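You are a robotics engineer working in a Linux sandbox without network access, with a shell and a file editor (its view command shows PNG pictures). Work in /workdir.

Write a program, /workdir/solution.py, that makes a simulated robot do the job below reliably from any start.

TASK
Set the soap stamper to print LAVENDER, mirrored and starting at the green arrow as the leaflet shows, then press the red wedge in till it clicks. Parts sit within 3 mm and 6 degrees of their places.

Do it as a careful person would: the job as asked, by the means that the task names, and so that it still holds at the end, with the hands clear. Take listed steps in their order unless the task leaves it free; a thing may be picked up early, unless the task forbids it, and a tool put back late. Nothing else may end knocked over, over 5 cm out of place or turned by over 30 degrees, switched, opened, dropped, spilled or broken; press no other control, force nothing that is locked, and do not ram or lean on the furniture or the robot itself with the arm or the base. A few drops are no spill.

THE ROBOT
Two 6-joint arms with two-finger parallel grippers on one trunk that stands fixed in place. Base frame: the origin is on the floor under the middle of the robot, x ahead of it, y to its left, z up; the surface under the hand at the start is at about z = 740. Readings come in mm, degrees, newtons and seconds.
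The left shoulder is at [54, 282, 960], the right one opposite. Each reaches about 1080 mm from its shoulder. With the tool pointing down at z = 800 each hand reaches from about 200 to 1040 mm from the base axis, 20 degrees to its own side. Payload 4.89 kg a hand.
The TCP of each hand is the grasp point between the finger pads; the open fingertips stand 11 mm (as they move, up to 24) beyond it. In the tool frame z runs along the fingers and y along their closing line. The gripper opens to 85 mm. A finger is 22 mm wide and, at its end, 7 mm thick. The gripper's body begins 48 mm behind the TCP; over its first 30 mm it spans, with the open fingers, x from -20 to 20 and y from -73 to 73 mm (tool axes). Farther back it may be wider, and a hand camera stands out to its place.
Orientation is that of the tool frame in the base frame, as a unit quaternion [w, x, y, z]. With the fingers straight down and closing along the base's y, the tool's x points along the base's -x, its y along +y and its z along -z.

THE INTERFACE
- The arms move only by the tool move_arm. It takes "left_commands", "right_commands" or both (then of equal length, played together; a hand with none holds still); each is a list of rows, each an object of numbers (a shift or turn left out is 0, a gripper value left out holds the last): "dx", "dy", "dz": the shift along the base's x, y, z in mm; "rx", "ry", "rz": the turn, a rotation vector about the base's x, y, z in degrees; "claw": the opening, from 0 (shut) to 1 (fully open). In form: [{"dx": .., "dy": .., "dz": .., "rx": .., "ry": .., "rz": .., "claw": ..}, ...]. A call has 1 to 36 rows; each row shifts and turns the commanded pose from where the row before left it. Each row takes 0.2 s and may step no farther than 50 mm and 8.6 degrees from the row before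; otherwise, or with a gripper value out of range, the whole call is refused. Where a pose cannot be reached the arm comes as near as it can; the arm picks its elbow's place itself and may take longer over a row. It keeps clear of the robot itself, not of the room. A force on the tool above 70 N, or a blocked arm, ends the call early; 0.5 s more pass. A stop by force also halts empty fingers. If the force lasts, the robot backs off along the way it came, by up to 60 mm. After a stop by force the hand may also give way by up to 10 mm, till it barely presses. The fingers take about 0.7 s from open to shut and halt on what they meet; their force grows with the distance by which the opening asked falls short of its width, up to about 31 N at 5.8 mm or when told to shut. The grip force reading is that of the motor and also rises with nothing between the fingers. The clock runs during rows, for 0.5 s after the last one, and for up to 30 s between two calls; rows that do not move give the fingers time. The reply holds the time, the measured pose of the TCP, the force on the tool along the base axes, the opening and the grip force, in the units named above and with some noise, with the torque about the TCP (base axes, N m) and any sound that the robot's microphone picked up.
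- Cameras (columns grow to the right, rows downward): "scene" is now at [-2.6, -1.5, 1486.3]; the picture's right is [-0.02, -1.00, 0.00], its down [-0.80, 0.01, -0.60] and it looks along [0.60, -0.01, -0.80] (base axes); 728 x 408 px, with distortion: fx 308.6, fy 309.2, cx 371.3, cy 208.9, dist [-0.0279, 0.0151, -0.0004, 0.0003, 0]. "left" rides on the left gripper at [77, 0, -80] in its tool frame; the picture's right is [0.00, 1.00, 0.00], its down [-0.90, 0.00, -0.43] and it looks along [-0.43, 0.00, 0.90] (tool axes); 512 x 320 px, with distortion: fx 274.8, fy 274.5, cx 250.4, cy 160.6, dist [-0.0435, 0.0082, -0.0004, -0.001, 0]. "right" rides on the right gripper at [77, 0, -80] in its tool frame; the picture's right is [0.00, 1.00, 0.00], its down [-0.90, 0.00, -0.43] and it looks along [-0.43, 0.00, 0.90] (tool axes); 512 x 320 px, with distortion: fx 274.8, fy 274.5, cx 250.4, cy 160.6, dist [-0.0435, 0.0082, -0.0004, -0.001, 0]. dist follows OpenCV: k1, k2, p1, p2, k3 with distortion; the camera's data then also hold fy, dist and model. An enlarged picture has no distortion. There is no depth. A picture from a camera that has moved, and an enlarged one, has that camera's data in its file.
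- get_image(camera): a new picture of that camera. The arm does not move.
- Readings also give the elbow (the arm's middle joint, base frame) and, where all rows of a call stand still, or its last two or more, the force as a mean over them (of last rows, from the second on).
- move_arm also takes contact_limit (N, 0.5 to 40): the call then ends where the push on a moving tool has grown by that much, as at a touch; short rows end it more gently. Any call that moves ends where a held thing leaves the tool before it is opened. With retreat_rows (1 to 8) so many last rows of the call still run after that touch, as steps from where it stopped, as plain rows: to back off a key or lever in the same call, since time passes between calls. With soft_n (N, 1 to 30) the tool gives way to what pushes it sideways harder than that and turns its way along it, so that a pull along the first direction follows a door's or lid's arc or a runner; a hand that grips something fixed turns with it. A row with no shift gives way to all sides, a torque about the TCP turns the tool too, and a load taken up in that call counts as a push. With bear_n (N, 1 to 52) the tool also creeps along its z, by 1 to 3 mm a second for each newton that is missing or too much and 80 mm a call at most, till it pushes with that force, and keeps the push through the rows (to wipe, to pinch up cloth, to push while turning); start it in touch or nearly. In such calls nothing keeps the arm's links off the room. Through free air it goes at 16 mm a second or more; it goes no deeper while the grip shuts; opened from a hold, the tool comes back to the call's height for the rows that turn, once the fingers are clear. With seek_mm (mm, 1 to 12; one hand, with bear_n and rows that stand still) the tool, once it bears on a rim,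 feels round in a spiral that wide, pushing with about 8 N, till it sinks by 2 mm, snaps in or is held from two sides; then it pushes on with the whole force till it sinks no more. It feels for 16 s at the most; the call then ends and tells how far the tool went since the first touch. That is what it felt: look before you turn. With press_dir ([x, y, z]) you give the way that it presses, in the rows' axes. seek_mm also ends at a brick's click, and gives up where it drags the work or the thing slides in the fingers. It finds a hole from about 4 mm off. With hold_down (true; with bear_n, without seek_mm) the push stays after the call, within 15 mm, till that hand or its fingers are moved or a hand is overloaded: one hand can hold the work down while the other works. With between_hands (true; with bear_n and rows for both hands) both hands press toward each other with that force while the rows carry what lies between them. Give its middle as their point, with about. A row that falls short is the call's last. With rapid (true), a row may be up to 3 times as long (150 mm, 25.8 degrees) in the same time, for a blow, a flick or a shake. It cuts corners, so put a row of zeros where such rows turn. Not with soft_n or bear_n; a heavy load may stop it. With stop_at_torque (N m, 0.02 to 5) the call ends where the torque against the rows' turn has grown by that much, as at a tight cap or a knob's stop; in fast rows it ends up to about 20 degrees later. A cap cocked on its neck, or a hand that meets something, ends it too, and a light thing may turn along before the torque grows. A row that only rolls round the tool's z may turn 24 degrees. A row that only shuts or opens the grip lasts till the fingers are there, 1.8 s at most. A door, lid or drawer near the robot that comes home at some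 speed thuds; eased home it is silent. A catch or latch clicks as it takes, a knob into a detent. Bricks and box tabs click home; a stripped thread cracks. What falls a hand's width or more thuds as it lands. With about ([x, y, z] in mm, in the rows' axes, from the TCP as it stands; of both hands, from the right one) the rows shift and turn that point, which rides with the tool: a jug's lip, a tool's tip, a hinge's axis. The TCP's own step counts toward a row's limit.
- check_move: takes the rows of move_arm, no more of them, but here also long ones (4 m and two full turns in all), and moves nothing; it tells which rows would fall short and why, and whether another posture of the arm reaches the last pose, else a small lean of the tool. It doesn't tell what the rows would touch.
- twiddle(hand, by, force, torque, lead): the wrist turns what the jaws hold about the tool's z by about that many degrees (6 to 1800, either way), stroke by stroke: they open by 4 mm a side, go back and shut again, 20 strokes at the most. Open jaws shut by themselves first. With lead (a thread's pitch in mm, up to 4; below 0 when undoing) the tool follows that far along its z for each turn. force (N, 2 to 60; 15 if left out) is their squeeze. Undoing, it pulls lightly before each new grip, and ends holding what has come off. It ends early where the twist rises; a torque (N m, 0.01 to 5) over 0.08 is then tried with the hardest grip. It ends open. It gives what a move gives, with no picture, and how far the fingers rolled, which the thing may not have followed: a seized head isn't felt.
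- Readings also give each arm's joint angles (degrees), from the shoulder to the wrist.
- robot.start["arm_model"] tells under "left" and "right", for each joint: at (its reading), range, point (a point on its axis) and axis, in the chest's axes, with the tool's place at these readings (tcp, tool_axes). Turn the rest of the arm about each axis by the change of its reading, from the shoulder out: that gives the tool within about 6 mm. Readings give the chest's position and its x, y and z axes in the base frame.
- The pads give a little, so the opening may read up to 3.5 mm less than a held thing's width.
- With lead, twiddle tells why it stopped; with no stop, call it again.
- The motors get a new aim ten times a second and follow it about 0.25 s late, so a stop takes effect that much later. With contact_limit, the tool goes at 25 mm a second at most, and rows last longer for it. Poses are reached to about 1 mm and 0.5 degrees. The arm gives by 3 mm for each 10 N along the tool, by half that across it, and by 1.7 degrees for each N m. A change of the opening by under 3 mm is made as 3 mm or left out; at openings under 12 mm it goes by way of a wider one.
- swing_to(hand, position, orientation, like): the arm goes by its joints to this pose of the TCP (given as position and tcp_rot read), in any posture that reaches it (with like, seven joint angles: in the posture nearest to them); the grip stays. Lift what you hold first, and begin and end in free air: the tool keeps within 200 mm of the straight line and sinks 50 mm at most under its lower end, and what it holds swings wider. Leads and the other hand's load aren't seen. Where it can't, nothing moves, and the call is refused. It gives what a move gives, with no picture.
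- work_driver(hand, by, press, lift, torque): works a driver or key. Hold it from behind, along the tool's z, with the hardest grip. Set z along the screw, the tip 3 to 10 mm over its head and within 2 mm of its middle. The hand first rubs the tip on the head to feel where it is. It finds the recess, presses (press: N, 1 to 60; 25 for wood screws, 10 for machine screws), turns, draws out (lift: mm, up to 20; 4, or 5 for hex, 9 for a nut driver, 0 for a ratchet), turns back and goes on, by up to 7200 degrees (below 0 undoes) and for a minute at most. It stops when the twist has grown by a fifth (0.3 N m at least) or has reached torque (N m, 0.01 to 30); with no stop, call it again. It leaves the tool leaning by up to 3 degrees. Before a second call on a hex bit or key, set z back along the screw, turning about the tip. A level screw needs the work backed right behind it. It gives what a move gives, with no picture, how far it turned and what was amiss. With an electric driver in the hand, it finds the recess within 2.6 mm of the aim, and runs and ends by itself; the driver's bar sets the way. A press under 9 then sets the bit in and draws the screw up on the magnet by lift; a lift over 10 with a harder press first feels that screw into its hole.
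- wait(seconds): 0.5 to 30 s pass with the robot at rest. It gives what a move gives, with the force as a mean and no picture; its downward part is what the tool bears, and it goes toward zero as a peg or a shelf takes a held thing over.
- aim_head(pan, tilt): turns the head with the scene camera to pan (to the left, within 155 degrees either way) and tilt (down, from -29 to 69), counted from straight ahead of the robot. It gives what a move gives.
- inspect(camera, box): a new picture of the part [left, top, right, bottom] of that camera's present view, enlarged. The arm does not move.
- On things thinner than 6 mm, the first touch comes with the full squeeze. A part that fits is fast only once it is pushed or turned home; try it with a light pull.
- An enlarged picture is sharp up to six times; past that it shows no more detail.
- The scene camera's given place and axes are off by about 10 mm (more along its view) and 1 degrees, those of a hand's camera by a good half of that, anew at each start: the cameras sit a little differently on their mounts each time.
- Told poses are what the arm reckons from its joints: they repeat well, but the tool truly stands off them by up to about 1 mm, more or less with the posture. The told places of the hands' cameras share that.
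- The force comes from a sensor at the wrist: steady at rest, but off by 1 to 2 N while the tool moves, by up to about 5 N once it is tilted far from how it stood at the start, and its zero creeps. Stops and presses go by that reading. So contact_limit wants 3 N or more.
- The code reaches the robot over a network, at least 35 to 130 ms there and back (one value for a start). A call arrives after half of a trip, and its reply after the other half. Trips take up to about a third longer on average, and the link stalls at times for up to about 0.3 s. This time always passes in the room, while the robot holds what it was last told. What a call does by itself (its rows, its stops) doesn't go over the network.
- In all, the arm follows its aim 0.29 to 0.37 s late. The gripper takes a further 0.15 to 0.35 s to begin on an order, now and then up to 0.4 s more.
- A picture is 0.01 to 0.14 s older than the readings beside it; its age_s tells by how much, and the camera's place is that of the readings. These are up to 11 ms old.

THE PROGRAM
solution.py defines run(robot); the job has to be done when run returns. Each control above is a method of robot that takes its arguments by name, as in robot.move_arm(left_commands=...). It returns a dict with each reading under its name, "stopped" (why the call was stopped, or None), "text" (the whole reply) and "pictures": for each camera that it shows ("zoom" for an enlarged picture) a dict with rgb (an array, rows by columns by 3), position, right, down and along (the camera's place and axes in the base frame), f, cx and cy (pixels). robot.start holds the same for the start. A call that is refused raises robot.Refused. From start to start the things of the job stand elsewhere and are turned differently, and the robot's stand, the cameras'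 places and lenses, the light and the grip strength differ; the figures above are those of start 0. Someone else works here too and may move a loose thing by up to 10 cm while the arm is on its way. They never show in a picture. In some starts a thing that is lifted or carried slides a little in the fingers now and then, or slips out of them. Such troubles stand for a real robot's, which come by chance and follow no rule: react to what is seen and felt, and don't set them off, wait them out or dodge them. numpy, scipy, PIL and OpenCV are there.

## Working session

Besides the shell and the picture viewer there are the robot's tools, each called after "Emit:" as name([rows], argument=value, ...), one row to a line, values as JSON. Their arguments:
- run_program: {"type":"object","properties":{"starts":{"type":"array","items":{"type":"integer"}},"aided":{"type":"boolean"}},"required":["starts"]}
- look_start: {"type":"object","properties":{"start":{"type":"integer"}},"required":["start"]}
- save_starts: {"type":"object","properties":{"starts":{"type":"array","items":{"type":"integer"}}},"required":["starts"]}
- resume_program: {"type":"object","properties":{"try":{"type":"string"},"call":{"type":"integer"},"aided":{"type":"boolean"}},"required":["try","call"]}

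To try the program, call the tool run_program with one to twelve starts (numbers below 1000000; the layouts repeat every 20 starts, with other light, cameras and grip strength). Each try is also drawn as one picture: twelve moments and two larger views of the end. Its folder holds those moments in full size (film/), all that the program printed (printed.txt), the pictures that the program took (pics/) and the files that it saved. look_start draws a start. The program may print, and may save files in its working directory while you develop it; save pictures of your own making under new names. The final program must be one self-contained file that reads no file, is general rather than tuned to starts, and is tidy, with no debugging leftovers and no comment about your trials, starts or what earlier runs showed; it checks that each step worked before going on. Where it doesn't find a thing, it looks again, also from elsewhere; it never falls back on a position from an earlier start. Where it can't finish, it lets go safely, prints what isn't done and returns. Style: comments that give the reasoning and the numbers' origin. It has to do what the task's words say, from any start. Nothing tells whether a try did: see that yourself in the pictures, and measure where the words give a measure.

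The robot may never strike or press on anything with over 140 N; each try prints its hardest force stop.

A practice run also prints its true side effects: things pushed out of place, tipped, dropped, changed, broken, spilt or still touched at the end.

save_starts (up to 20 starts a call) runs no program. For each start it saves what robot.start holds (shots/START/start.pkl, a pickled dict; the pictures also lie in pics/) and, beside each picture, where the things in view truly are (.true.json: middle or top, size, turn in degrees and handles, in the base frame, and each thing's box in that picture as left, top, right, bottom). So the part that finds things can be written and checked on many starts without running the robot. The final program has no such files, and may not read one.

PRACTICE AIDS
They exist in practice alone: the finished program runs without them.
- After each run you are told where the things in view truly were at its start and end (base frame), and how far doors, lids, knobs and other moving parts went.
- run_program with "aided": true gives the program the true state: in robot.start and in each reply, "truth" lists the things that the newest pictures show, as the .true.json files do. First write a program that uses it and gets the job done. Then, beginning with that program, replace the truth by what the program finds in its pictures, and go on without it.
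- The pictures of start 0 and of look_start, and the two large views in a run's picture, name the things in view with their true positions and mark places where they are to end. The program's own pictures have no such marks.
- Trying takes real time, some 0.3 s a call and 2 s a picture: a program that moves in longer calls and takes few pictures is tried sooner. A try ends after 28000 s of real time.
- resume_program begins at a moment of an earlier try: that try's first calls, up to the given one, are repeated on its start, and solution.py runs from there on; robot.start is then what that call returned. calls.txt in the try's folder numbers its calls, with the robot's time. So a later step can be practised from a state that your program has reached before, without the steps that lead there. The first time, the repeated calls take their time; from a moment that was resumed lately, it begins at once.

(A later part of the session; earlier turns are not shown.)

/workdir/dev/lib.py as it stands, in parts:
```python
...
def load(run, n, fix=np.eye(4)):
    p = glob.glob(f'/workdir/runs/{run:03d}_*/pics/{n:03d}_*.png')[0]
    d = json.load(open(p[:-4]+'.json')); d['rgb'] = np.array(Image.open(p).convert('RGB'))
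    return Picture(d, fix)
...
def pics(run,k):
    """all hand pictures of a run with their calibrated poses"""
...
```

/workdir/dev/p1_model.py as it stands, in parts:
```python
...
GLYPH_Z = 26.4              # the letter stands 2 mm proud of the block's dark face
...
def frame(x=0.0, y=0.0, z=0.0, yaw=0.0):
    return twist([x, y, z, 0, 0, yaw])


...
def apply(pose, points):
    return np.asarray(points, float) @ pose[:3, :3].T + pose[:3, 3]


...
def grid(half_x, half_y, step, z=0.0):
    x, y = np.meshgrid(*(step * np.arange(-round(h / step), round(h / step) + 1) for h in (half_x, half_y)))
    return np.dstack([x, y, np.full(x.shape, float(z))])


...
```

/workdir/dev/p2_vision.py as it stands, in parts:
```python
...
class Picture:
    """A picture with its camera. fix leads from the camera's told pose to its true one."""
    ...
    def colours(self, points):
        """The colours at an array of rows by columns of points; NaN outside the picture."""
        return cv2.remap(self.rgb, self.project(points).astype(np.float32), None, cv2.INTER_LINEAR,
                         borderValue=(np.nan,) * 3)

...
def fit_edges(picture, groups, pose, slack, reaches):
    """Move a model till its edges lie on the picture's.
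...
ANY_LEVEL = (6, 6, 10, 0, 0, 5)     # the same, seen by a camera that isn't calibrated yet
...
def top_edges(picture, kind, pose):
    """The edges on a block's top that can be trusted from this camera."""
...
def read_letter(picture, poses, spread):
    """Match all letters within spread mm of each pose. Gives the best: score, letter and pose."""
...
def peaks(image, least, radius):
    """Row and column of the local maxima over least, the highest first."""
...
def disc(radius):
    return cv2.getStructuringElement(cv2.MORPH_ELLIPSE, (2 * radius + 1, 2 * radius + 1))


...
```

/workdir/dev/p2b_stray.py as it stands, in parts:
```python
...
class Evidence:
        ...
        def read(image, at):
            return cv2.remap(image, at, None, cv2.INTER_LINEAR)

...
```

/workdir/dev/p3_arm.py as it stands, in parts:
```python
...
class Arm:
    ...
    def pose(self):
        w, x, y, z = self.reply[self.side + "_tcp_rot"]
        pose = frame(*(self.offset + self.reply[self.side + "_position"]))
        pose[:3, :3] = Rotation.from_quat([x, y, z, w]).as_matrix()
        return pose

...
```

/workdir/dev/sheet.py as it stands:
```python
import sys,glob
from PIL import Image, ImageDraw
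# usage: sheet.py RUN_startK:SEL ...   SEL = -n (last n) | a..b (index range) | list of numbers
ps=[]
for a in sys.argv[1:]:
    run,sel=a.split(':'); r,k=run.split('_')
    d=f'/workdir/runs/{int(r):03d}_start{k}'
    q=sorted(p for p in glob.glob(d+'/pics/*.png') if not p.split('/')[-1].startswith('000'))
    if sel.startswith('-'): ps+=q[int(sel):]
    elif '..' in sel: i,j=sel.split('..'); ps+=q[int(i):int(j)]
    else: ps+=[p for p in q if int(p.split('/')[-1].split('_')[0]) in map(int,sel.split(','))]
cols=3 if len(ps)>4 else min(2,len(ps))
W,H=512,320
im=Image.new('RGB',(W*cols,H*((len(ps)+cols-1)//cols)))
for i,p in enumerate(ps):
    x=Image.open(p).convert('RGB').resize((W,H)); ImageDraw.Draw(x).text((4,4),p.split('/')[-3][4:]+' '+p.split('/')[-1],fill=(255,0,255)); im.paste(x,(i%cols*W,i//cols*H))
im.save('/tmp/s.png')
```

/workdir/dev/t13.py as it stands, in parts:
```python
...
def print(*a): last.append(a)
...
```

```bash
        if self.kind in ("N", WEDGE) and pose[:3, 0] @ self.pose[:3, 0] < 0:
            pose = pose @ frame(yaw=180)
        self.pose, self.ready = pose, True


def grip_pose(block, flipped):
    """The tool's pose on a standing block. The camera is on the open side of the line unless flipped."""
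    return block @ tool((-GRIP_SHIFT, 0, GRIP_Z + TIP), 180 * flipped)


def lowest_tips(grip, width, opening, solids):
    """How far down the fingertips can go at this upright grip, and then shut from opening to width."""
    def highest(half_x, inner, outer):
        strip = grid(half_x, (outer - inner) / 2, 1)
        points = np.concatenate([apply(grip @ frame(y=side * (inner + outer) / 2), strip) for side in (1, -1)])
        return max(solid.top_under(points).max() for solid in solids)

    # From 32 mm over their tips, the fingers' links stand out by 35 mm.
    return max(highest(FINGER[0] + 1.5, width / 2 + 2, opening / 2 + FINGER[1] + 2) + 2,
               highest(20, width / 2 + 2, opening / 2 + 35) - 30)


class Job:
    def __init__(self, robot):
        self.robot = robot
        self.arms = [Arm(robot, "left"), Arm(robot, "right")]
        self.stamper = None     # its pose as last seen
        self.line = []          # the blocks that are set, from the arrow on
        self.stock = []         # the others
        self.cases = []         # a spare letter of each case, and the case's pose in that letter's frame
        self.locked = False

    # ---- getting about

    def park(self, arm):
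        """Wait high up, before the arm's own shoulder."""
        home = tool((480, 400 * arm.outward, TABLE_Z + 220), 0)
        if norm(arm.position - home[:3, 3]) > 10:
            arm.travel(home, opening=FULL_OPENING)

    def take_turn(self, arm):
        for other in self.arms:
            if other is not arm:
                self.park(other)

    def line_layout(self):
        return [(block.kind, block.place) for block in self.line]

    def block_boxes(self, but=None):
        """The blocks whose places are known."""
        return ([box_of(b.kind, b.pose, 1.5) for b in self.stock if b.ready and b is not but]
                + [box_of(b.kind, self.stamper @ b.place, 0.5) for b in self.line])

    def solids(self, block):
        """All that the fingers could meet round a block."""
        return self.block_boxes(but=block) + [
            Box.around(frame(z=block.arm.table), 2000, 2000, -1, 0),
            Box.around(self.stamper, *BASE, -FLOOR_Z, MARK_Z), Box.around(self.stamper, *RIM, MARK_Z, RIM_Z),
            *(Box.around(spare.pose @ case, *CASE[:2], 0, CASE[2]) for spare, case in self.cases)]

    # ---- finding things

    def head_pictures(self):
        """The first picture, then new ones with the arms out of the way and the head turned."""
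        yield Picture(self.robot.start["pictures"]["scene"])
        for pan in (0, 15, -15):
            for arm in self.arms:
                self.park(arm)
            self.robot.aim_head(pan=pan, tilt=52)
            yield Picture(self.robot.get_image(camera="scene")["pictures"]["scene"])

    def survey(self):
        """Find both cases and the stamper: roughly with the head's camera, exactly with the hands'."""
        for picture in self.head_pictures():
            ahead = (600, 0)        # the middle of what both arms reach
            cases = find_cases(picture, ahead, 520)
            for rough in find_frames(picture, ahead, 400, TABLE_Z + FLOOR_Z)[:2]:
                middle = rough[:3, 3]
                for arm in self.arms[::-1]:
                    # A case stands beside the stamper; what lies far behind them is the leaflet.
                    beside = [p for p in cases if 80 < (p[1] - middle[1]) * arm.outward < 450 and p[0] < middle[0] + 150]
                    for place in sorted(beside, key=lambda p: norm(p - middle))[:2]:
                        if arm.case is None:
                            self.attempt(self.read_case, arm, place)
                if all(arm.case is not None for arm in self.arms):
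                    self.attempt(self.find_stamper, self.arms[0], middle)
                if self.stamper is not None:
                    return
        raise Trouble("the stamper and both type cases weren't found")

    def calibrate(self, arm, letters):
        """Find the error of the arm's camera from more views of these letters. Gives the last view."""
        places = np.array([(*pose[:2, 3], arm.table + POCKET_Z + GLYPH_Z) for _, pose in letters])
        middle = (places.min(0) + places.max(0)) / 2
        # Turns show the camera's offset from the tool's axis, leans its height, shifts its angles.
        pictures = []
        for turn, lean, distance, aside in ((70, 0, 170, (35, 0)), (140, 15, 240, (0, 40)), (-70, 20, 170, (-35, 0)),
                                            (-140, 0, 220, (0, -40)), (0, 25, 170, (0, 0))):
            arm.travel(arm.view_pose(middle + (*aside, 0), arm.easy_yaw(middle) + turn, lean, distance))
            pictures.append(arm.look(square(middle, 55)))
        # The letters are found more exactly once the camera is roughly right, hence two rounds.
        for slack in (ANY_LEVEL, STANDING):
            views = []
            for picture in pictures:
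                picture.pose = picture.told @ arm.fix
                for letter, pose in find_letters(picture, middle, 75, arm.table + POCKET_Z, slack):
                    seen = apply(pose, (0, 0, GLYPH_Z))
                    i = norm((places - seen)[:, :2], axis=1).argmin()
                    if letters[i][0] == letter:
                        views.append((picture, i, picture.project(seen)))
            if len(views) < 14:
                raise Trouble("the letters aren't where they were")
            fix, height, miss = solve_camera(views, places)
            print(f"{arm.side} camera: {len(views)} sightings fit to {miss:.2f} px", fix[:3, 3].round(2), turn_of(fix).round(2), height)
            if miss > 0.9:
                raise Trouble("the views of the case don't agree")
            arm.fix, arm.table = fix, height - GLYPH_Z - POCKET_Z
        for picture in pictures:
            picture.pose = picture.told @ arm.fix
        return pictures[::-1]

    def read_case(self, arm, guess):
        """Calibrate the arm's camera on the letters of the case near guess, and add its blocks to the stock."""
        self.take_turn(arm)
        middle = np.r_[guess[:2], arm.table + POCKET_Z + GLYPH_Z]
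        picture = arm.view(middle, 130, 300)
        letters = find_letters(picture, middle, 170, arm.table + POCKET_Z, ANY_LEVEL)
        if len(letters) < 3:
            raise Trouble(f"there are no letters at {middle.round()}")
        middle = np.mean([pose[:3, 3] for _, pose in letters], axis=0)
        found = find_standing(self.calibrate(arm, letters), middle, 80, arm.table)
        usual = next((pose for kind, pose in found if kind not in ("N", WEDGE)), None)
        if usual is None:
            raise Trouble("the letters can't be read")
        blocks = [Block(kind, usual, arm) for kind, _ in found]     # all stand the same way round
        for block, (_, pose) in zip(blocks, found):
            block.stands_at(pose)
        places = apply(inv(usual), [block.pose[:3, 3] for block in blocks])
        case = at_height(usual @ frame(*(places.min(0) + places.max(0)) / 2), arm.table)
        self.cases += [(spare, inv(spare.pose) @ case) for spare in blocks if spare.kind not in LINE][:1]
        self.stock += blocks
        arm.case = case[:3, 3]
        print(f"The {arm.side} case holds:", *(block.kind for block in blocks))

    def find_stamper(self, arm, guess):
        """Find the stamper within about 150 mm of guess; if need be, from other sides too."""
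        self.take_turn(arm)
        floor_z = arm.table + FLOOR_Z
        middle = np.r_[guess[:2], floor_z]
        for turn in (0, 60, -60):
            yaw = arm.easy_yaw(middle) + turn
            for rough in find_frames(arm.view(middle, 200, 350, 0, yaw), middle, 220, floor_z)[:2]:
                if norm(rough[:3, 3] - middle) > 150:
                    continue
                picture = arm.view(rough[:3, 3], 105, 220, yaw=yaw)
                for closer in find_frames(picture, rough[:3, 3], 100, floor_z)[:1]:
                    for way in (closer, closer @ frame(yaw=180)):
                        pose = fit_stamper(picture, way, self.line_layout()) if shows_marks(picture, way) else None
                        if pose is not None:
                            self.stamper = pose
                            print("stamper at", pose[:3, 3].round(1), "turned by", yaw_of(pose).round(1))
                            return
        raise Trouble("the stamper isn't to be seen")

    def see_stamper(self, arm, blinds=()):
        """Measure the stamper from where the hand is now. Gives the picture, or None if it isn't there."""
        picture = arm.look(Box.around(self.stamper, RIM[0] + 5, BASE[1], MARK_Z, GLYPH_Z).corners())
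        picture.blinds += blinds
        pose = fit_stamper(picture, self.stamper, self.line_layout())
        if pose is None:
            return None
        print("   stamper moved", (inv(self.stamper) @ pose)[:3, 3].round(2), wrap(yaw_of(pose) - yaw_of(self.stamper)).round(2))
        self.stamper = pose
        return picture

    def see_held(self, block, held):
        """The block's pose in the tool's frame. Where that can't be made out, touch will show if held still holds."""
        arm = block.arm
        picture = arm.look(box_of(block.kind, arm.pose @ held, 8).corners())
        picture.blinds = [box_of(other.kind, self.stamper @ other.place, 1.5) for other in self.line]
        pose = fit_held(picture, block.kind, arm.pose @ held)
        new = held if pose is None else inv(arm.pose) @ pose
        print("   held", pose is not None, new[:3, 3].round(1).tolist(), "tip", round(np.degrees(np.arcsin(new[0, 2])), 1), "change", norm((inv(held) @ new)[:3, 3]).round(1))
        return new

    # ---- setting a block

    def entry(self):
        """Where the next block enters the channel, in the stamper's frame."""
        edge = self.line[-1].place[0, 3] - BLOCK[0] / 2 if self.line else CHANNEL[0]
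        if len(self.line) == len(WORD):
            return frame((edge - CHANNEL[0]) / 2)
        return frame(edge - ENTRY_GAP - BLOCK[0] / 2)

    def pick(self, block, flipped):
        """Grip a standing block and lift it. Gives its pose in the tool's frame."""
        arm, kind = block.arm, block.kind
        over = frame(z=top_of(kind) - GRIP_Z + 5)       # fingertips 5 mm over the block's top
        arm.travel(over @ grip_pose(block.pose, flipped), opening=GRIP_OPENING)
        picture = arm.look(box_of(kind, block.pose, 12).corners())
        pose = block.pose
        if kind != WEDGE:
            score, letter, read = read_letter(picture, [pose @ frame(yaw=a) for a in (-6, 0, 6)], 6)
            print("   read", letter, round(score, 2))
            if score > GOOD_MATCH and letter != kind:
                raise Trouble(f"{letter} stands where {kind} was")
            pose = read if score > GOOD_MATCH else pose
        pose = fit_block(picture, kind, pose, alone=True)
        if pose is None:
            raise Trouble(f"{kind} isn't where it was")
        print("   at hover", (inv(block.pose) @ pose)[:3, 3].round(2))
        block.pose, grip = pose, grip_pose(pose, flipped)
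        arm.settle(over @ grip, grip[:3, 1])
        if arm.shift((0, 0, grip[2, 3] - arm.position[2]), 3, TOUCH):
            raise Trouble(f"the fingers met something on their way down to {kind}")
        pose = fit_block(arm.look(box_of(kind, pose, 12).corners()), kind, pose, alone=True)
        held = inv(arm.pose) @ (block.pose if pose is None else pose)
        print("   at grip", pose is not None, held[:3, 3].round(2))
        arm.grip(BLOCK[1] - 1, BLOCK[1])
        arm.shift((0, 0, 9), 3)         # slowly out of the pocket
        arm.rise_to(arm.safe_z)
        return self.see_held(block, held)

    def bring(self, block, held, flipped):
        """Carry the block to the stamper, and measure that. Gives the block's pose in the tool's frame."""
        arm = block.arm
        # The block hides what lies beyond it, so a camera on the open side goes past the entry to see the line.
        for past, higher in ((0, 0), (-25, 40)) if flipped else ((45, 0), (70, 40)):
            arm.go(self.stamper @ self.entry() @ frame(past, 0, CLEAR_Z - FLOOR_Z + higher) @ inv(held), step=25)
            held = self.see_held(block, held)
            if self.see_stamper(arm, [box_of(block.kind, arm.pose @ held, 2)]):
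                return held
        raise Trouble("the stamper isn't where it was")

    def insert(self, block, held):
        """Seat the block in the channel, slide it up to its neighbour and let go."""
        arm, kind = block.arm, block.kind

        def foot():
            return (inv(self.stamper) @ arm.pose @ held)[:3, 3]

        arm.go(self.stamper @ self.entry() @ frame(z=CLEAR_Z - FLOOR_Z) @ inv(held))
        if arm.shift((0, 0, RIM_Z + 3 - foot()[2]), 3, TOUCH):
            raise Trouble(f"{kind} met something over the channel")
        held = self.see_held(block, held)
        if apply(inv(held), [(-FINGER[0], 0, TIP), (FINGER[0], 0, TIP)])[:, 2].min() < RIM_Z + 0.5:
            raise Trouble(f"{kind} sits so deep in the fingers that they would meet the rim")
        arm.settle(self.stamper @ self.entry() @ frame(z=RIM_Z + 3) @ inv(held), self.stamper[:3, 1])
        print("   over", foot().round(2), self.entry()[0, 3])
        touched = arm.shift((0, 0, -foot()[2] - 6), 1, TOUCH)
        seated = 6 if kind == WEDGE else 3.5        # the wedge stays 2 to 3 mm up until it is pressed
        if foot()[2] > seated:
            held = self.see_held(block, held)       # it may only have slid in the fingers
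        print("   seated", touched, foot().round(2))
        if not touched or foot()[2] > seated:
            raise Trouble(f"{kind} didn't reach the channel's floor")
        if kind != WEDGE:
            # Just off the floor, and a little too far: the arm gives, and the line ends up tight.
            arm.shift((0, 0, 0.7))
            arm.shift((slot_x(len(self.line)) + 1.2 - foot()[0]) * self.stamper[:3, 0], 0.5, TOUCH)
            print("   slid", foot().round(2))
        block.pose = self.stamper @ frame(foot()[0])
        arm.set_opening(GRIP_OPENING - 4)
        arm.shift((0, 0, 20))

    def check_line(self, arm, new=None):
        """Measure the line from above. The new block joins it if it is seen in its place.

        Blocks at the line's end that two views don't show in their places go back to the stock.
        """
        expected = [(block, block.place) for block in self.line]
        if new is not None:
            expected.append((new, self.entry() @ frame(ENTRY_GAP * (new.kind != WEDGE))))
        yaw = yaw_of(self.stamper)
        yaw += 180 * round(wrap(arm.easy_yaw(self.stamper[:3, 3]) - yaw) / 180)
        seen = None
        for lean, distance in ((STEEP_LEAN, 200), (0, 240)):
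            arm.travel(arm.view_pose(apply(self.stamper, (0, 0, RIM_Z)), yaw, lean, distance), opening=FULL_OPENING)
            picture = self.see_stamper(arm, [box_of(new.kind, self.stamper @ expected[-1][1], 2)] if new else [])
            if picture is None:
                continue
            seen = seen or set()
            for block, place in expected:
                pose = fit_block(picture, block.kind, self.stamper @ place)
                found = None if pose is None else inv(self.stamper) @ pose
                if found is not None and abs(found[0, 3] - place[0, 3]) < 3 and abs(found[1, 3]) < 1.5:
                    block.place = found
                    seen.add(block)
            if len(seen) == len(expected):
                break
        if seen is None:
            raise Trouble("the stamper isn't where it was")
        if new in seen:
            self.stock.remove(new)
            self.line.append(new)
        while self.line and self.line[-1] not in seen:
            block = self.line.pop()
            block.pose = self.stamper @ block.place
            self.stock.append(block)
        print("   line", *[f'{b.kind} {b.place[0, 3] - slot_x(i):.2f} {b.place[1, 3]:.2f} {yaw_of(b.place):.1f} |' for i, b in enumerate(self.line)])

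    def set_block(self, block):
        arm = block.arm
        self.take_turn(arm)
        places = (block.pose, self.stamper)
        flipped = max((False, True), key=lambda way: min(arm.roll_left(grip_pose(pose, way)) for pose in places))
        print(block.kind, "flipped", flipped)
        block.ready, arm.heard = False, ""
        self.insert(block, self.bring(block, self.pick(block, flipped), flipped))
        self.check_line(arm, block)
        if block not in self.line:
            raise Trouble(f"{block.kind} isn't in its place")

    def press_wedge(self):
        """Press on the wedge with shut fingertips, 1 mm (about 2.4 N) at a time, till it clicks."""
        wedge = self.line[-1]
        arm = wedge.arm
        self.take_turn(arm)
        flipped = max((False, True), key=lambda way: arm.roll_left(grip_pose(self.stamper, way)))

        def on_top():
            """Off centre, like the grip, to stay clear of the last letter, which stands higher."""
            return self.stamper @ frame(wedge.place[0, 3]) @ tool((-GRIP_SHIFT, 0, WEDGE_SIZE[2] + TIP), 180 * flipped)

        arm.travel(frame(z=35) @ on_top(), opening=FULL_OPENING)
        if not self.see_stamper(arm):
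            self.find_stamper(arm, self.stamper[:3, 3])
            arm.travel(frame(z=35) @ on_top())
        arm.set_opening(0)
        arm.go(frame(z=12) @ on_top(), step=5, limit=TOUCH)
        idle = arm.force[2]
        touched = arm.shift((0, 0, -17), 1, TOUCH) and abs(arm.position[2] - on_top()[2, 3]) < 8
        for _ in range(24):
            if not touched or "snap" in arm.heard or "click" in arm.heard or arm.force[2] - idle > MOST_PRESS:
                break
            arm.play([row((0, 0, -1)), row(), row()])       # rows at rest give a steady force
        self.locked = "snap" in arm.heard or "click" in arm.heard
        arm.shift((0, 0, 30))
        if not self.locked:
            raise Trouble("the wedge didn't click")

    # ---- getting back a block that fell or was moved

    def walk_round(self, arm, point, half):
        """Pictures of the square round point from three sides."""
        centre = np.r_[min(point[0], arm.case[0] + 40), point[1:]]      # no nearer to the leaflet than the case
        pictures = []
        for turn in (120, 0, -120):
            arm.travel(arm.view_pose(centre, arm.easy_yaw(centre) + turn, 0, 300), opening=FULL_OPENING)
            pictures.append(arm.look(square(point, half)))
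        return pictures

    def restock(self, arm, pictures, middle, half):
        """Give each block that is seen standing to the nearest one of its kind in the stock."""
        found = [(kind, pose) for kind, pose in find_standing(pictures, middle, half, arm.table)
                 if abs(apply(inv(self.stamper), pose[:3, 3])[:2] / BASE).max() > 1]
        pairs = [(norm(pose[:3, 3] - block.pose[:3, 3]), i, block)
                 for i, (kind, pose) in enumerate(found) for block in self.stock if block.kind == kind]
        taken = set()
        for _, i, block in sorted(pairs, key=lambda pair: pair[:2]):
            if not taken & {i, block}:
                taken |= {i, block}
                block.stands_at(found[i][1])
        print("   restock", *[k for k, _ in found])

    def search(self, block):
        """Find a block, however it lies: round its last place, or else along the way that it was carried."""
        arm, kind = block.arm, block.kind
        for place in (block.middle, arm.case, self.stamper[:3, 3], self.bench(block)):
            middle, half = np.r_[place[:2], arm.table + CASE[2]], 140
            for _ in ("wide", "close"):
                pictures = self.walk_round(arm, middle, half)
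                self.restock(arm, pictures, middle, half)
                if block.ready:
                    return
                pose, score = find_stray(pictures, kind, middle, half, arm.table, self.block_boxes(), self.stamper)
                print("   stray", middle_of(kind, pose).round(1), pose[:3, 2].round(2), round(score, 2))
                if score < GOOD_STRAY:
                    break
                middle, half = middle_of(kind, pose), 25
            else:
                block.pose = pose
                return
        raise Trouble(f"{kind} isn't to be found")

    def bench(self, block):
        """A free spot of the table, in front of the arm's case or beside it."""
        arm, solids = block.arm, self.solids(block)
        spots = [arm.case + (x, y * arm.outward, 0) for x, y in ((-150, 70), (-230, 70), (-40, 200))]
        return min(spots, key=lambda spot: max(solid.top_under(spot + grid(70, 70, 5)).max() for solid in solids))

    def lower(self, block):
        """Set the held block down on the table under the hand."""
        arm = block.arm
        tips = apply(arm.pose, (0, 0, TIP))
        if (arm.shift((0, 0, min(0, arm.table + 30 - tips[2])), 3, TOUCH)
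                or not arm.shift((0, 0, -32), 1, TOUCH)):
            raise Trouble("there is no bare table under the hand")
        block.pose = frame(*tips[:2], arm.table, yaw_of(block.pose))
        arm.set_opening(arm.width + 20)
        arm.shift(-35 * arm.pose[:3, 2])

    def put_on_bench(self, block, turn=0.0):
        """Set the held block down on the free spot, turned by that much."""
        arm = block.arm
        goal = tool((*self.bench(block)[:2], arm.safe_z), arm.split(arm.pose)[5] + turn)
        while arm.roll_left(goal) < 8:
            goal = goal @ frame(yaw=5)
        arm.travel(goal)
        self.lower(block)

    def plan_grip(self, block):
        """The upright grip that gets deepest on a block that lies anyhow: tool pose and opening."""
        arm, size, middle = block.arm, size_of(block.kind), block.middle
        solids = self.solids(block)
        top = middle[2] + (abs(block.pose[2, :3]) * size / 2).max()
        plans = []
        for axis, air, aside in itertools.product(range(3), (8, 4), (0, 4, -4, 8, -8, 12, -12)):
            x, y, slope = block.pose[:3, axis]
            if abs(slope) > 0.75:
                continue
            width = abs(np.array([x, y, 0]) @ block.pose[:3, :3]) @ size / np.hypot(x, y)
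            yaw = np.degrees(np.arctan2(-x, y))
            grip = tool(middle, yaw + 180 * round(wrap(arm.easy_yaw(middle) - yaw) / 180)) @ frame(aside)
            tips = max(middle[2] - 6, lowest_tips(grip, width, width + 2 * air, solids))
            # Depth counts most; then square faces, the middle of the block and air beside it.
            worth = min(top - tips, 11) - 12 * abs(slope) - 0.3 * abs(aside) + 0.3 * air
            plans.append((worth, at_height(grip, tips + TIP), width + 2 * air))
        print("   plan", round(max(p[0] for p in plans), 1))
        return max(plans, key=lambda plan: plan[0])[1:]

    def rising_side(self, block):
        """The level direction on a lying block that a quarter turn has to bring uppermost."""
        axes = block.pose[:3, :3].T
        if abs(axes[2, 2]) < 0.7:
            side = axes[2]
        else:       # on its head it needs two turns, and any side will do
            side = min((*axes[:2], *-axes[:2]), key=lambda axis: axis[1] * block.arm.outward)
        return side * (1, 1, 0) / norm(side[:2])

    def move_to_bench(self, block):
        """Take a block as it lies and lay it on the free spot, with its face toward the table's middle."""
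        arm = block.arm
        grip, opening = self.plan_grip(block)
        arm.travel(frame(z=22) @ grip, opening=opening)
        if arm.shift((0, 0, grip[2, 3] - arm.position[2]), 1.5, TOUCH):
            arm.shift((0, 0, 1.5))
        arm.grip(WEDGE_SIZE[0], GLYPH_Z + 4)
        arm.shift((0, 0, 12), 3)
        x, y, _ = self.rising_side(block)
        upright = block.pose[2, 2] > 0.7
        self.put_on_bench(block, 0 if upright else -90 * arm.outward - np.degrees(np.arctan2(y, x)))

    def turn_up(self, block):
        """Give a block that lies flat on the free spot a quarter turn about the fingers' closing line."""
        arm, size, side = block.arm, size_of(block.kind), self.rising_side(block)
        length, width = (abs(way @ block.pose[:3, :3]) @ size for way in (side, np.cross(side, (0, 0, 1))))
        # At either lean, the fingertips' lower corner has to stay 2.5 mm over the table.
        first, second = (FINGER[0] * abs(np.sin(np.radians(lean))) + 2.5 for lean in TURN_LEANS)
        tips = block.middle + max(0, second - length / 2) * side
        tips[2] = max(tips[2], arm.table + first)
        yaw = np.degrees(np.arctan2(side[1], side[0]))
        grip, turned = (tool(tips, yaw, lean) @ frame(z=-TIP) for lean in TURN_LEANS)
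        arm.travel(grip @ frame(z=-35), opening=width + 20)
        if arm.shift(grip[:3, 3] - arm.position, 2, TOUCH):
            raise Trouble(f"the fingers met something on their way to {block.kind}")
        arm.grip(width - 1, width + 1)
        arm.shift((0, 0, 35), 5)
        arm.go(frame(z=35) @ turned)
        self.lower(block)

    def recover(self, block):
        """Get a block that isn't ready to stand where it can be gripped, unless it is in the line after all."""
        arm = block.arm
        self.take_turn(arm)
        if arm.holding:
            self.put_on_bench(block)
        self.find_stamper(arm, self.stamper[:3, 3])
        self.check_line(arm, block if block.kind == LINE[len(self.line)] else None)
        if block in self.line:
            return
        for _ in range(6):          # at worst it is moved, turned, turned again and seen standing
            self.search(block)
            if block.ready:
                tips = lowest_tips(grip_pose(block.pose, False), BLOCK[1], GRIP_OPENING, self.solids(block))
                if tips <= block.pose[2, 3] + GRIP_Z:
                    return
                block.ready = False
            flat = abs(block.pose[2, :3]).max() > 0.95 and block.pose[2, 2] < 0.7
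            if (flat and norm((block.middle - self.bench(block))[:2]) < 40
                    and self.rising_side(block)[1] * arm.outward < -0.8):
                self.turn_up(block)
            else:
                self.move_to_bench(block)
        raise Trouble(f"{block.kind} won't stand")

    # ---- the whole

    def attempt(self, step, *arguments):
        """Run a step. Gives the trouble that it met, or None."""
        try:
            step(*arguments)
        except Trouble as trouble:
            print("Trouble:", trouble)
            return trouble
        return None

    def advance(self):
        """Do what is next: get back a lost block, set the next one, or lock the line."""
        block = next((block for block in self.stock if not block.ready), None)
        if block is None and len(self.line) == len(LINE):
            return self.press_wedge()
        if block is None:
            block = next(block for block in self.stock if block.kind == LINE[len(self.line)])
        try:
            (self.set_block if block.ready else self.recover)(block)
        except Dropped:
            block.pose = frame(*block.arm.position[:2], block.arm.table, yaw_of(block.pose))
            raise

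    def run(self):
        self.survey()
        troubles = 0
        while not self.locked:
            troubles += self.attempt(self.advance) is not None
            if troubles > MOST_TROUBLES:
                raise Trouble("too much went wrong")
        self.check_line(self.line[-1].arm)
        for arm in self.arms:
            self.park(arm)
        print("Done")


def run(robot):
    try:
        Job(robot).run()
    except Trouble as trouble:
        print("Not done:", trouble)
E
cat > dev/h_data.py <<'E'


def run(robot):
    """Practice only: let blocks fall, and photograph them."""
    job = Job(robot)
    job.survey()
    rng = np.random.default_rng(int(robot.start["left_position"][0] * 10))
    for kind in "LA":
        job.set_block(next(b for b in job.stock if b.kind == kind))
    plan = [("V", "line"), ("E", "lift"), (WEDGE, "table"), ("D", "table"), ("N", "case"), ("R", "rim")]
    for kind, where in plan:
        block = next(b for b in job.stock if b.kind == kind)
        arm = block.arm
        job.take_turn(arm)
        try:
            flipped = max((False, True), key=lambda way: min(arm.roll_left(grip_pose(p, way)) for p in (block.pose, job.stamper)))
            print(kind, "flipped", flipped)
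            block.ready = False
            held = job.pick(block, flipped)
            if where == "line":
                arm.go(job.stamper @ frame(rng.uniform(20, 45), rng.normal() * 3, 36) @ inv(held))
            elif where == "rim":
                arm.go(job.stamper @ frame(rng.uniform(-60, -20), rng.normal() * 8, 36, rng.uniform(-30, 30)) @ inv(held))
            elif where == "table":
                arm.go(tool(np.r_[arm.case[:2] + (-110, rng.uniform(-60, 60)), arm.safe_z], rng.uniform(-80, 80), rng.uniform(15, 40)))
            elif where == "case":
                arm.go(tool(np.r_[arm.case[:2] + rng.uniform(-45, 45, 2), arm.safe_z], rng.uniform(-80, 80), rng.uniform(0, 20)))
            else:
                arm.go(arm.pose @ frame(*rng.normal(size=2) * 3) @ pitch(rng.normal() * 6))
            arm.set_opening(45)
        except Trouble as t:
            print("Trouble", t)
        middle = np.r_[arm.position[:2], arm.table + 13]
        job.walk_round(arm, middle, 140)
        truth = robot.get_image(camera=arm.side)["truth"]
        names = [t for t in truth if t["name"].startswith("red wedge" if kind == WEDGE else f"letter {kind.lower()} ")]
        if not names:
            print("DATA none", kind)
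            continue
        t = min(names, key=lambda t: norm(np.array(t["centre"]) - middle) if kind != "E" else norm(np.array(t["centre"]) - block.middle))
        print("DATA", repr(dict(kind=kind, where=where, middle=middle.tolist(), truth=t, all=truth)))
        job.walk_round(arm, np.array(t["centre"]), 25)
E
cat > dev/build.sh <<'E'
cd /workdir; cat dev/p1_model.py dev/p2_vision.py dev/p2b_stray.py dev/p3_arm.py dev/p4_job.py dev/dbg.py $1 > solution.py; python3 -c "import solution"
E
sh dev/build.sh dev/h_data.py; python3 - <<'E'
exec(open('/workdir/dev/lib.py').read())
for run,k in [(14,2),(14,3),(14,4),(14,5),(14,7),(14,8),(14,9),(14,10)]:
    P=list(pics(run,k).values())
    for ps in (P[1:6][::-1],P[7:12][::-1]):
        p=ps[0]; mid=p.eye+p.pose[:3,2]*170; t=time.time()
        f=find_standing(ps,mid,80,p.table); print(k,[(a,round(b[2,3]-p.table)) for a,b in f],round(time.time()-t,1))
E
```

```text
2 [('R', 8), ('P', 8), ('N', 8), ('Y', 8), ('V', 8), ('wedge', 8)] 4.7
2 [('E', 8), ('E', 8), ('A', 8), ('F', 8), ('D', 8), ('L', 8)] 8.5
3 [('R', 8), ('N', 8), ('P', 8), ('V', 8), ('Y', 8), ('wedge', 8)] 4.4
3 [('A', 8), ('E', 8), ('E', 8), ('F', 8), ('D', 8), ('L', 8)] 8.6
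4 [('R', 8), ('N', 8), ('P', 8), ('Y', 8), ('V', 8), ('wedge', 8)] 4.7
4 [('A', 8), ('E', 8), ('E', 8), ('F', 8), ('D', 8), ('L', 8)] 8.5
5 [('R', 8), ('N', 8), ('P', 8), ('Y', 8), ('V', 8), ('wedge', 8)] 4.7
5 [('E', 8), ('E', 8), ('F', 8), ('A', 8), ('D', 8), ('L', 8)] 8.9
7 [('R', 8), ('N', 8), ('P', 8), ('V', 8), ('Y', 8), ('wedge', 8)] 4.6
7 [('E', 8), ('A', 8), ('E', 8), ('F', 8), ('D', 8), ('L', 8)] 8.9
8 [('R', 8), ('P', 8), ('N', 8), ('Y', 8), ('V', 8), ('wedge', 8)] 4.9
8 [('E', 8), ('E', 8), ('F', 8), ('D', 8), ('A', 8), ('L', 8)] 8.2
9 [('R', 8), ('N', 8), ('P', 8), ('V', 8), ('Y', 8), ('wedge', 8)] 5.2
9 [('A', 8), ('E', 8), ('E', 8), ('F', 8), ('D', 8), ('L', 8)] 8.8
10 [('R', 8), ('N', 8), ('P', 8), ('V', 8), ('Y', 8), ('wedge', 8)] 4.7
10 [('E', 8), ('E', 8), ('A', 8), ('F', 8), ('D', 8), ('L', 8)] 8.1
```

Emit:
run_program(starts=[11,12,13,14], aided=true)

```text
start 11: the program ran to its end; ended at 510 s after 240 calls; force stops 0; side effects: none; picture: runs/015_start11/film.png
truly, at the start (base frame, mm): stamper block middle [586.0, -24.0, 763.0], turned 31.0 degrees; letter l block middle [592.0, 158.0, 761.0], turned -92.0 degrees; letter a block middle [646.0, 236.0, 761.0], turned -92.0 degrees; letter v block middle [578.0, -167.0, 761.0], turned -88.0 degrees; letter e block middle [594.0, 238.0, 761.0], turned -92.0 degrees; letter n block middle [630.0, -165.0, 761.0], turned -88.0 degrees; letter d block middle [645.0, 196.0, 761.0], turned -92.0 degrees; letter e block middle [644.0, 156.0, 761.0], turned -92.0 degrees; letter r block middle [633.0, -245.0, 761.0], turned -88.0 degrees; red wedge middle [581.0, -247.0, 759.0], turned -88.0 degrees; letter p block middle [632.0, -205.0, 761.0], turned -88.0 degrees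; letter y block middle [580.0, -207.0, 761.0], turned -88.0 degrees; right type case middle [606.0, -206.0, 746.0], turned -88.0 degrees; stamp leaflet middle [845.0, -88.0, 873.0], turned -88.0 degrees; letter f block middle [593.0, 198.0, 761.0], turned -92.0 degrees; left type case middle [619.0, 197.0, 746.0], turned -92.0 degrees
truly, at the end (base frame, mm): stamper block middle [586.0, -24.0, 763.0], turned 31.0 degrees; letter l block middle [637.0, 7.0, 789.0], turned 31.0 degrees; letter a block middle [625.0, 0.0, 789.0], turned 31.0 degrees; letter v block middle [603.0, -14.0, 789.0], turned 31.0 degrees; letter e block middle [595.0, 238.0, 761.0], turned -92.0 degrees; letter n block middle [552.0, -189.0, 766.0], turned -3.0 degrees; letter d block middle [430.0, 179.0, 750.0], turned -84.0 degrees; letter e block middle [643.0, 168.0, 760.0], turned -122.0 degrees; letter r block middle [558.0, -43.0, 791.0], turned 33.0 degrees; red wedge middle [468.0, -263.0, 747.0], turned 11.0 degrees; letter f block middle [593.0, 198.0, 761.0], turned -92.0 degrees; left type case middle [619.0, 197.0, 746.0], turned -92.0 degrees; letter y block middle [580.0, -207.0, 761.0], turned -89.0 degrees; letter p block middle [632.0, -205.0, 761.0], turned -88.0 degrees; right type case middle [606.0, -206.0, 746.0], turned -88.0 degrees; stamp leaflet middle [845.0, -88.0, 873.0], turned -88.0 degrees

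start 12: the program crashed; ended at 71 s after 31 calls; force stops 0; side effects: none; picture: runs/015_start12/film.png
truly, at the start (base frame, mm): stamper block middle [543.0, -36.0, 763.0], turned -38.0 degrees; letter l block middle [535.0, 105.0, 761.0], turned -87.0 degrees; letter a block middle [582.0, 188.0, 761.0], turned -87.0 degrees; letter v block middle [546.0, -214.0, 761.0], turned -93.0 degrees; letter e block middle [530.0, 185.0, 761.0], turned -87.0 degrees; letter n block middle [598.0, -216.0, 761.0], turned -93.0 degrees; letter d block middle [584.0, 148.0, 761.0], turned -87.0 degrees; letter e block middle [587.0, 108.0, 761.0], turned -87.0 degrees; letter r block middle [594.0, -296.0, 761.0], turned -93.0 degrees; red wedge middle [542.0, -294.0, 759.0], turned -93.0 degrees; letter f block middle [532.0, 145.0, 761.0], turned -87.0 degrees; left type case middle [558.0, 146.0, 746.0], turned -87.0 degrees; letter p block middle [596.0, -256.0, 761.0], turned -93.0 degrees; letter y block middle [544.0, -254.0, 761.0], turned -93.0 degrees; right type case middle [570.0, -255.0, 746.0], turned -93.0 degrees; stamp leaflet middle [821.0, -48.0, 873.0], turned -85.0 degrees
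truly, at the end (base frame, mm): stamper block middle [543.0, -36.0, 763.0], turned -38.0 degrees; letter l block middle [535.0, 105.0, 761.0], turned -87.0 degrees; letter a block middle [582.0, 188.0, 761.0], turned -87.0 degrees; letter v block middle [546.0, -214.0, 761.0], turned -93.0 degrees; letter e block middle [530.0, 185.0, 761.0], turned -87.0 degrees; letter n block middle [598.0, -216.0, 761.0], turned -93.0 degrees; letter d block middle [584.0, 148.0, 761.0], turned -87.0 degrees; letter e block middle [587.0, 108.0, 761.0], turned -87.0 degrees; letter r block middle [594.0, -296.0, 761.0], turned -93.0 degrees; red wedge middle [542.0, -294.0, 759.0], turned -93.0 degrees; letter f block middle [532.0, 145.0, 761.0], turned -87.0 degrees; left type case middle [558.0, 146.0, 746.0], turned -87.0 degrees; letter y block middle [544.0, -254.0, 761.0], turned -93.0 degrees; letter p block middle [596.0, -256.0, 761.0], turned -93.0 degrees; right type case middle [570.0, -255.0, 746.0], turned -93.0 degrees; stamp leaflet middle [821.0, -48.0, 873.0], turned -85.0 degrees
Trouble: there are no letters at [548. 160. 774.]
Trouble: there are no letters at [548. 156. 774.]
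Trouble: there are no letters at [552. 156. 774.]
Trouble: there are no letters at [548. 160. 774.]
Traceback (most recent call last):
  File "solution.py", line 1500, in run
    job.survey()
    ~~~~~~~~~~^^
  File "solution.py", line 1027, in survey
    raise Trouble("the stamper and both type cases weren't found")
<run_path>.Trouble: the stamper and both type cases weren't found

start 13: the program crashed; ended at 50 s after 30 calls; force stops 0; side effects: none; picture: runs/015_start13/film.png
truly, at the start (base frame, mm): stamper block middle [567.0, -19.0, 763.0], turned 134.0 degrees; letter l block middle [528.0, 155.0, 761.0], turned -95.0 degrees; letter a block middle [587.0, 230.0, 761.0], turned -95.0 degrees; letter v block middle [545.0, -162.0, 761.0], turned -85.0 degrees; letter e block middle [535.0, 235.0, 761.0], turned -95.0 degrees; letter n block middle [597.0, -158.0, 761.0], turned -85.0 degrees; letter d block middle [583.0, 190.0, 761.0], turned -95.0 degrees; letter e block middle [579.0, 150.0, 761.0], turned -95.0 degrees; letter r block middle [604.0, -237.0, 761.0], turned -85.0 degrees; red wedge middle [552.0, -242.0, 759.0], turned -85.0 degrees; letter y block middle [549.0, -202.0, 761.0], turned -85.0 degrees; letter p block middle [601.0, -198.0, 761.0], turned -85.0 degrees; right type case middle [575.0, -200.0, 746.0], turned -85.0 degrees; letter f block middle [531.0, 195.0, 761.0], turned -95.0 degrees; left type case middle [557.0, 192.0, 746.0], turned -95.0 degrees; stamp leaflet middle [834.0, 40.0, 873.0], turned -84.0 degrees
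truly, at the end (base frame, mm): stamper block middle [567.0, -19.0, 763.0], turned 134.0 degrees; letter l block middle [528.0, 155.0, 761.0], turned -95.0 degrees; letter a block middle [587.0, 230.0, 761.0], turned -95.0 degrees; letter v block middle [545.0, -162.0, 761.0], turned -85.0 degrees; letter e block middle [535.0, 235.0, 761.0], turned -95.0 degrees; letter n block middle [597.0, -158.0, 761.0], turned -85.0 degrees; letter d block middle [583.0, 190.0, 761.0], turned -95.0 degrees; letter e block middle [579.0, 150.0, 761.0], turned -95.0 degrees; letter r block middle [604.0, -237.0, 761.0], turned -85.0 degrees; red wedge middle [552.0, -242.0, 759.0], turned -85.0 degrees; letter f block middle [531.0, 195.0, 761.0], turned -95.0 degrees; left type case middle [557.0, 192.0, 746.0], turned -95.0 degrees; letter y block middle [549.0, -202.0, 761.0], turned -85.0 degrees; right type case middle [575.0, -200.0, 746.0], turned -85.0 degrees; letter p block middle [601.0, -198.0, 761.0], turned -85.0 degrees; stamp leaflet middle [834.0, 40.0, 873.0], turned -84.0 degrees
Trouble: there are no letters at [ 568. -200.  774.]
Trouble: there are no letters at [544. 192. 774.]
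Trouble: there are no letters at [ 568. -200.  774.]
Trouble: there are no letters at [544. 192. 774.]
Trouble: there are no letters at [ 568. -204.  774.]
Trouble: there are no letters at [544. 192. 774.]
Trouble: there are no letters at [ 564. -200.  774.]
Trouble: there are no letters at [544. 196. 774.]
Traceback (most recent call last):
  File "solution.py", line 1500, in run
    job.survey()
    ~~~~~~~~~~^^
  File "solution.py", line 1027, in survey
    raise Trouble("the stamper and both type cases weren't found")
<run_path>.Trouble: the stamper and both type cases weren't found

start 14: the program ran to its end; ended at 519 s after 237 calls; force stops 0; side effects: none; picture: runs/015_start14/film.png
truly, at the start (base frame, mm): stamper block middle [636.0, -1.0, 763.0], turned 180.0 degrees; letter l block middle [639.0, 152.0, 761.0], turned -94.0 degrees; letter a block middle [697.0, 228.0, 761.0], turned -94.0 degrees; letter v block middle [650.0, -167.0, 761.0], turned -92.0 degrees; letter e block middle [645.0, 232.0, 761.0], turned -94.0 degrees; letter n block middle [702.0, -168.0, 761.0], turned -92.0 degrees; letter d block middle [694.0, 188.0, 761.0], turned -94.0 degrees; letter e block middle [691.0, 148.0, 761.0], turned -94.0 degrees; letter r block middle [699.0, -248.0, 761.0], turned -92.0 degrees; red wedge middle [647.0, -247.0, 759.0], turned -92.0 degrees; letter y block middle [649.0, -207.0, 761.0], turned -92.0 degrees; letter p block middle [701.0, -208.0, 761.0], turned -92.0 degrees; right type case middle [675.0, -208.0, 746.0], turned -92.0 degrees; letter f block middle [642.0, 192.0, 761.0], turned -94.0 degrees; left type case middle [668.0, 190.0, 746.0], turned -94.0 degrees; stamp leaflet middle [903.0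, -47.0, 873.0], turned -88.0 degrees
truly, at the end (base frame, mm): stamper block middle [636.0, -1.0, 763.0], turned 180.0 degrees; letter l block middle [576.0, 0.0, 789.0], turned 179.0 degrees; letter a block middle [591.0, -1.0, 789.0], turned 179.0 degrees; letter v block middle [607.0, 2.0, 792.0], turned 179.0 degrees; letter e block middle [647.0, 246.0, 760.0], turned -126.0 degrees; letter n block middle [664.0, -176.0, 760.0], turned -138.0 degrees; letter d block middle [537.0, 189.0, 753.0], turned 142.0 degrees; letter e block middle [691.0, 148.0, 761.0], turned -94.0 degrees; letter r block middle [686.0, 0.0, 791.0], turned 174.0 degrees; red wedge middle [565.0, -223.0, 747.0], turned 124.0 degrees; letter f block middle [642.0, 192.0, 761.0], turned -94.0 degrees; stamp leaflet middle [903.0, -47.0, 873.0], turned -88.0 degrees; left type case middle [668.0, 190.0, 746.0], turned -94.0 degrees; letter p block middle [701.0, -208.0, 761.0], turned -92.0 degrees; letter y block middle [649.0, -207.0, 761.0], turned -92.0 degrees; right type case middle [675.0, -208.0, 746.0], turned -92.0 degrees
```

```bash
cd /workdir && python3 dev/sheet.py 15_13:0..2 15_11:0..1 15_14:0..1 && cat > dev/t16.py <<'E'
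exec(open('dev/lib.py').read())
for k in (11,12,13,14):
    P=list(pics(15,k).values()) if k in (11,14) else [None]
    fs=sorted(glob.glob(f'runs/015_start{k}/pics/*zoom.png'))
    f=fs[6] if k!=13 else fs[0]
    d=json.load(open(f[:-4]+'.json')); d['rgb']=np.array(Image.open(f).convert('RGB')); p=Picture(d)
    mid=p.eye+p.pose[:3,2]*300
    plane = apply(frame(*mid[:2], 748), grid(170, 170, 0.5, GLYPH_Z))
    green = np.nan_to_num(p.colours(plane)[..., 1])
    ground = cv2.morphologyEx(green, cv2.MORPH_OPEN, disc(4))
    strokes = ((green > 1.4 * ground + 15) & (ground > 0)).astype(np.float32)
    B=cv2.GaussianBlur(strokes, (0, 0), 8); out=[]
    for _, (r, c) in zip(range(8), peaks(B, 0.03, 24)):
        s,l,q=read_letter(p,[frame(*plane[r,c,:2],748,y) for y in range(0,360,6)],6)
        out.append((round(float(B[r,c]),2),l,round(s,2),round(fit_edges(p,top_edges(p,l,q),q,ANY_LEVEL,(2,1.5,.8,.6))[1],2)))
    print(k,p.focal[0],out)
E
python3 dev/t16.py
```

```text
11 308.5 [(0.24, 'L', 0.92, np.float64(0.94)), (0.23, 'D', 0.89, np.float64(1.0)), (0.22, 'E', 0.9, np.float64(1.0)), (0.2, 'E', 0.88, np.float64(1.0)), (0.2, 'E', 0.65, np.float64(1.0)), (0.2, 'F', 0.92, np.float64(1.0)), (0.15, 'P', 0.64, np.float64(0.68)), (0.11, 'F', 0.65, np.float64(0.51))]
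12 300.3 [(0.15, 'D', 0.86, np.float64(0.96)), (0.15, 'E', 0.88, np.float64(0.92)), (0.14, 'L', 0.9, np.float64(0.94)), (0.13, 'F', 0.88, np.float64(0.98)), (0.13, 'E', 0.66, np.float64(0.93)), (0.1, 'E', 0.87, np.float64(1.0)), (0.09, 'F', 0.65, np.float64(0.65)), (0.09, 'E', 0.8, np.float64(1.0))]
13 318.6 [(0.17, 'V', 0.89, np.float64(0.96)), (0.16, 'P', 0.89, np.float64(1.0)), (0.13, 'Y', 0.89, np.float64(1.0)), (0.1, 'N', 0.89, np.float64(0.97)), (0.09, 'R', 0.87, np.float64(0.87)), (0.09, 'N', 0.88, np.float64(0.97)), (0.09, 'R', 0.85, np.float64(0.91)), (0.08, 'Y', 0.78, np.float64(0.99))]
14 319.4 [(0.32, 'D', 0.92, np.float64(1.0)), (0.31, 'F', 0.94, np.float64(0.99)), (0.31, 'E', 0.94, np.float64(1.0)), (0.3, 'E', 0.92, np.float64(1.0)), (0.28, 'L', 0.95, np.float64(1.0)), (0.2, 'P', 0.66, np.float64(0.58)), (0.17, 'L', 0.71, np.float64(0.26)), (0.17, 'Y', 0.62, np.float64(0.53))]
```

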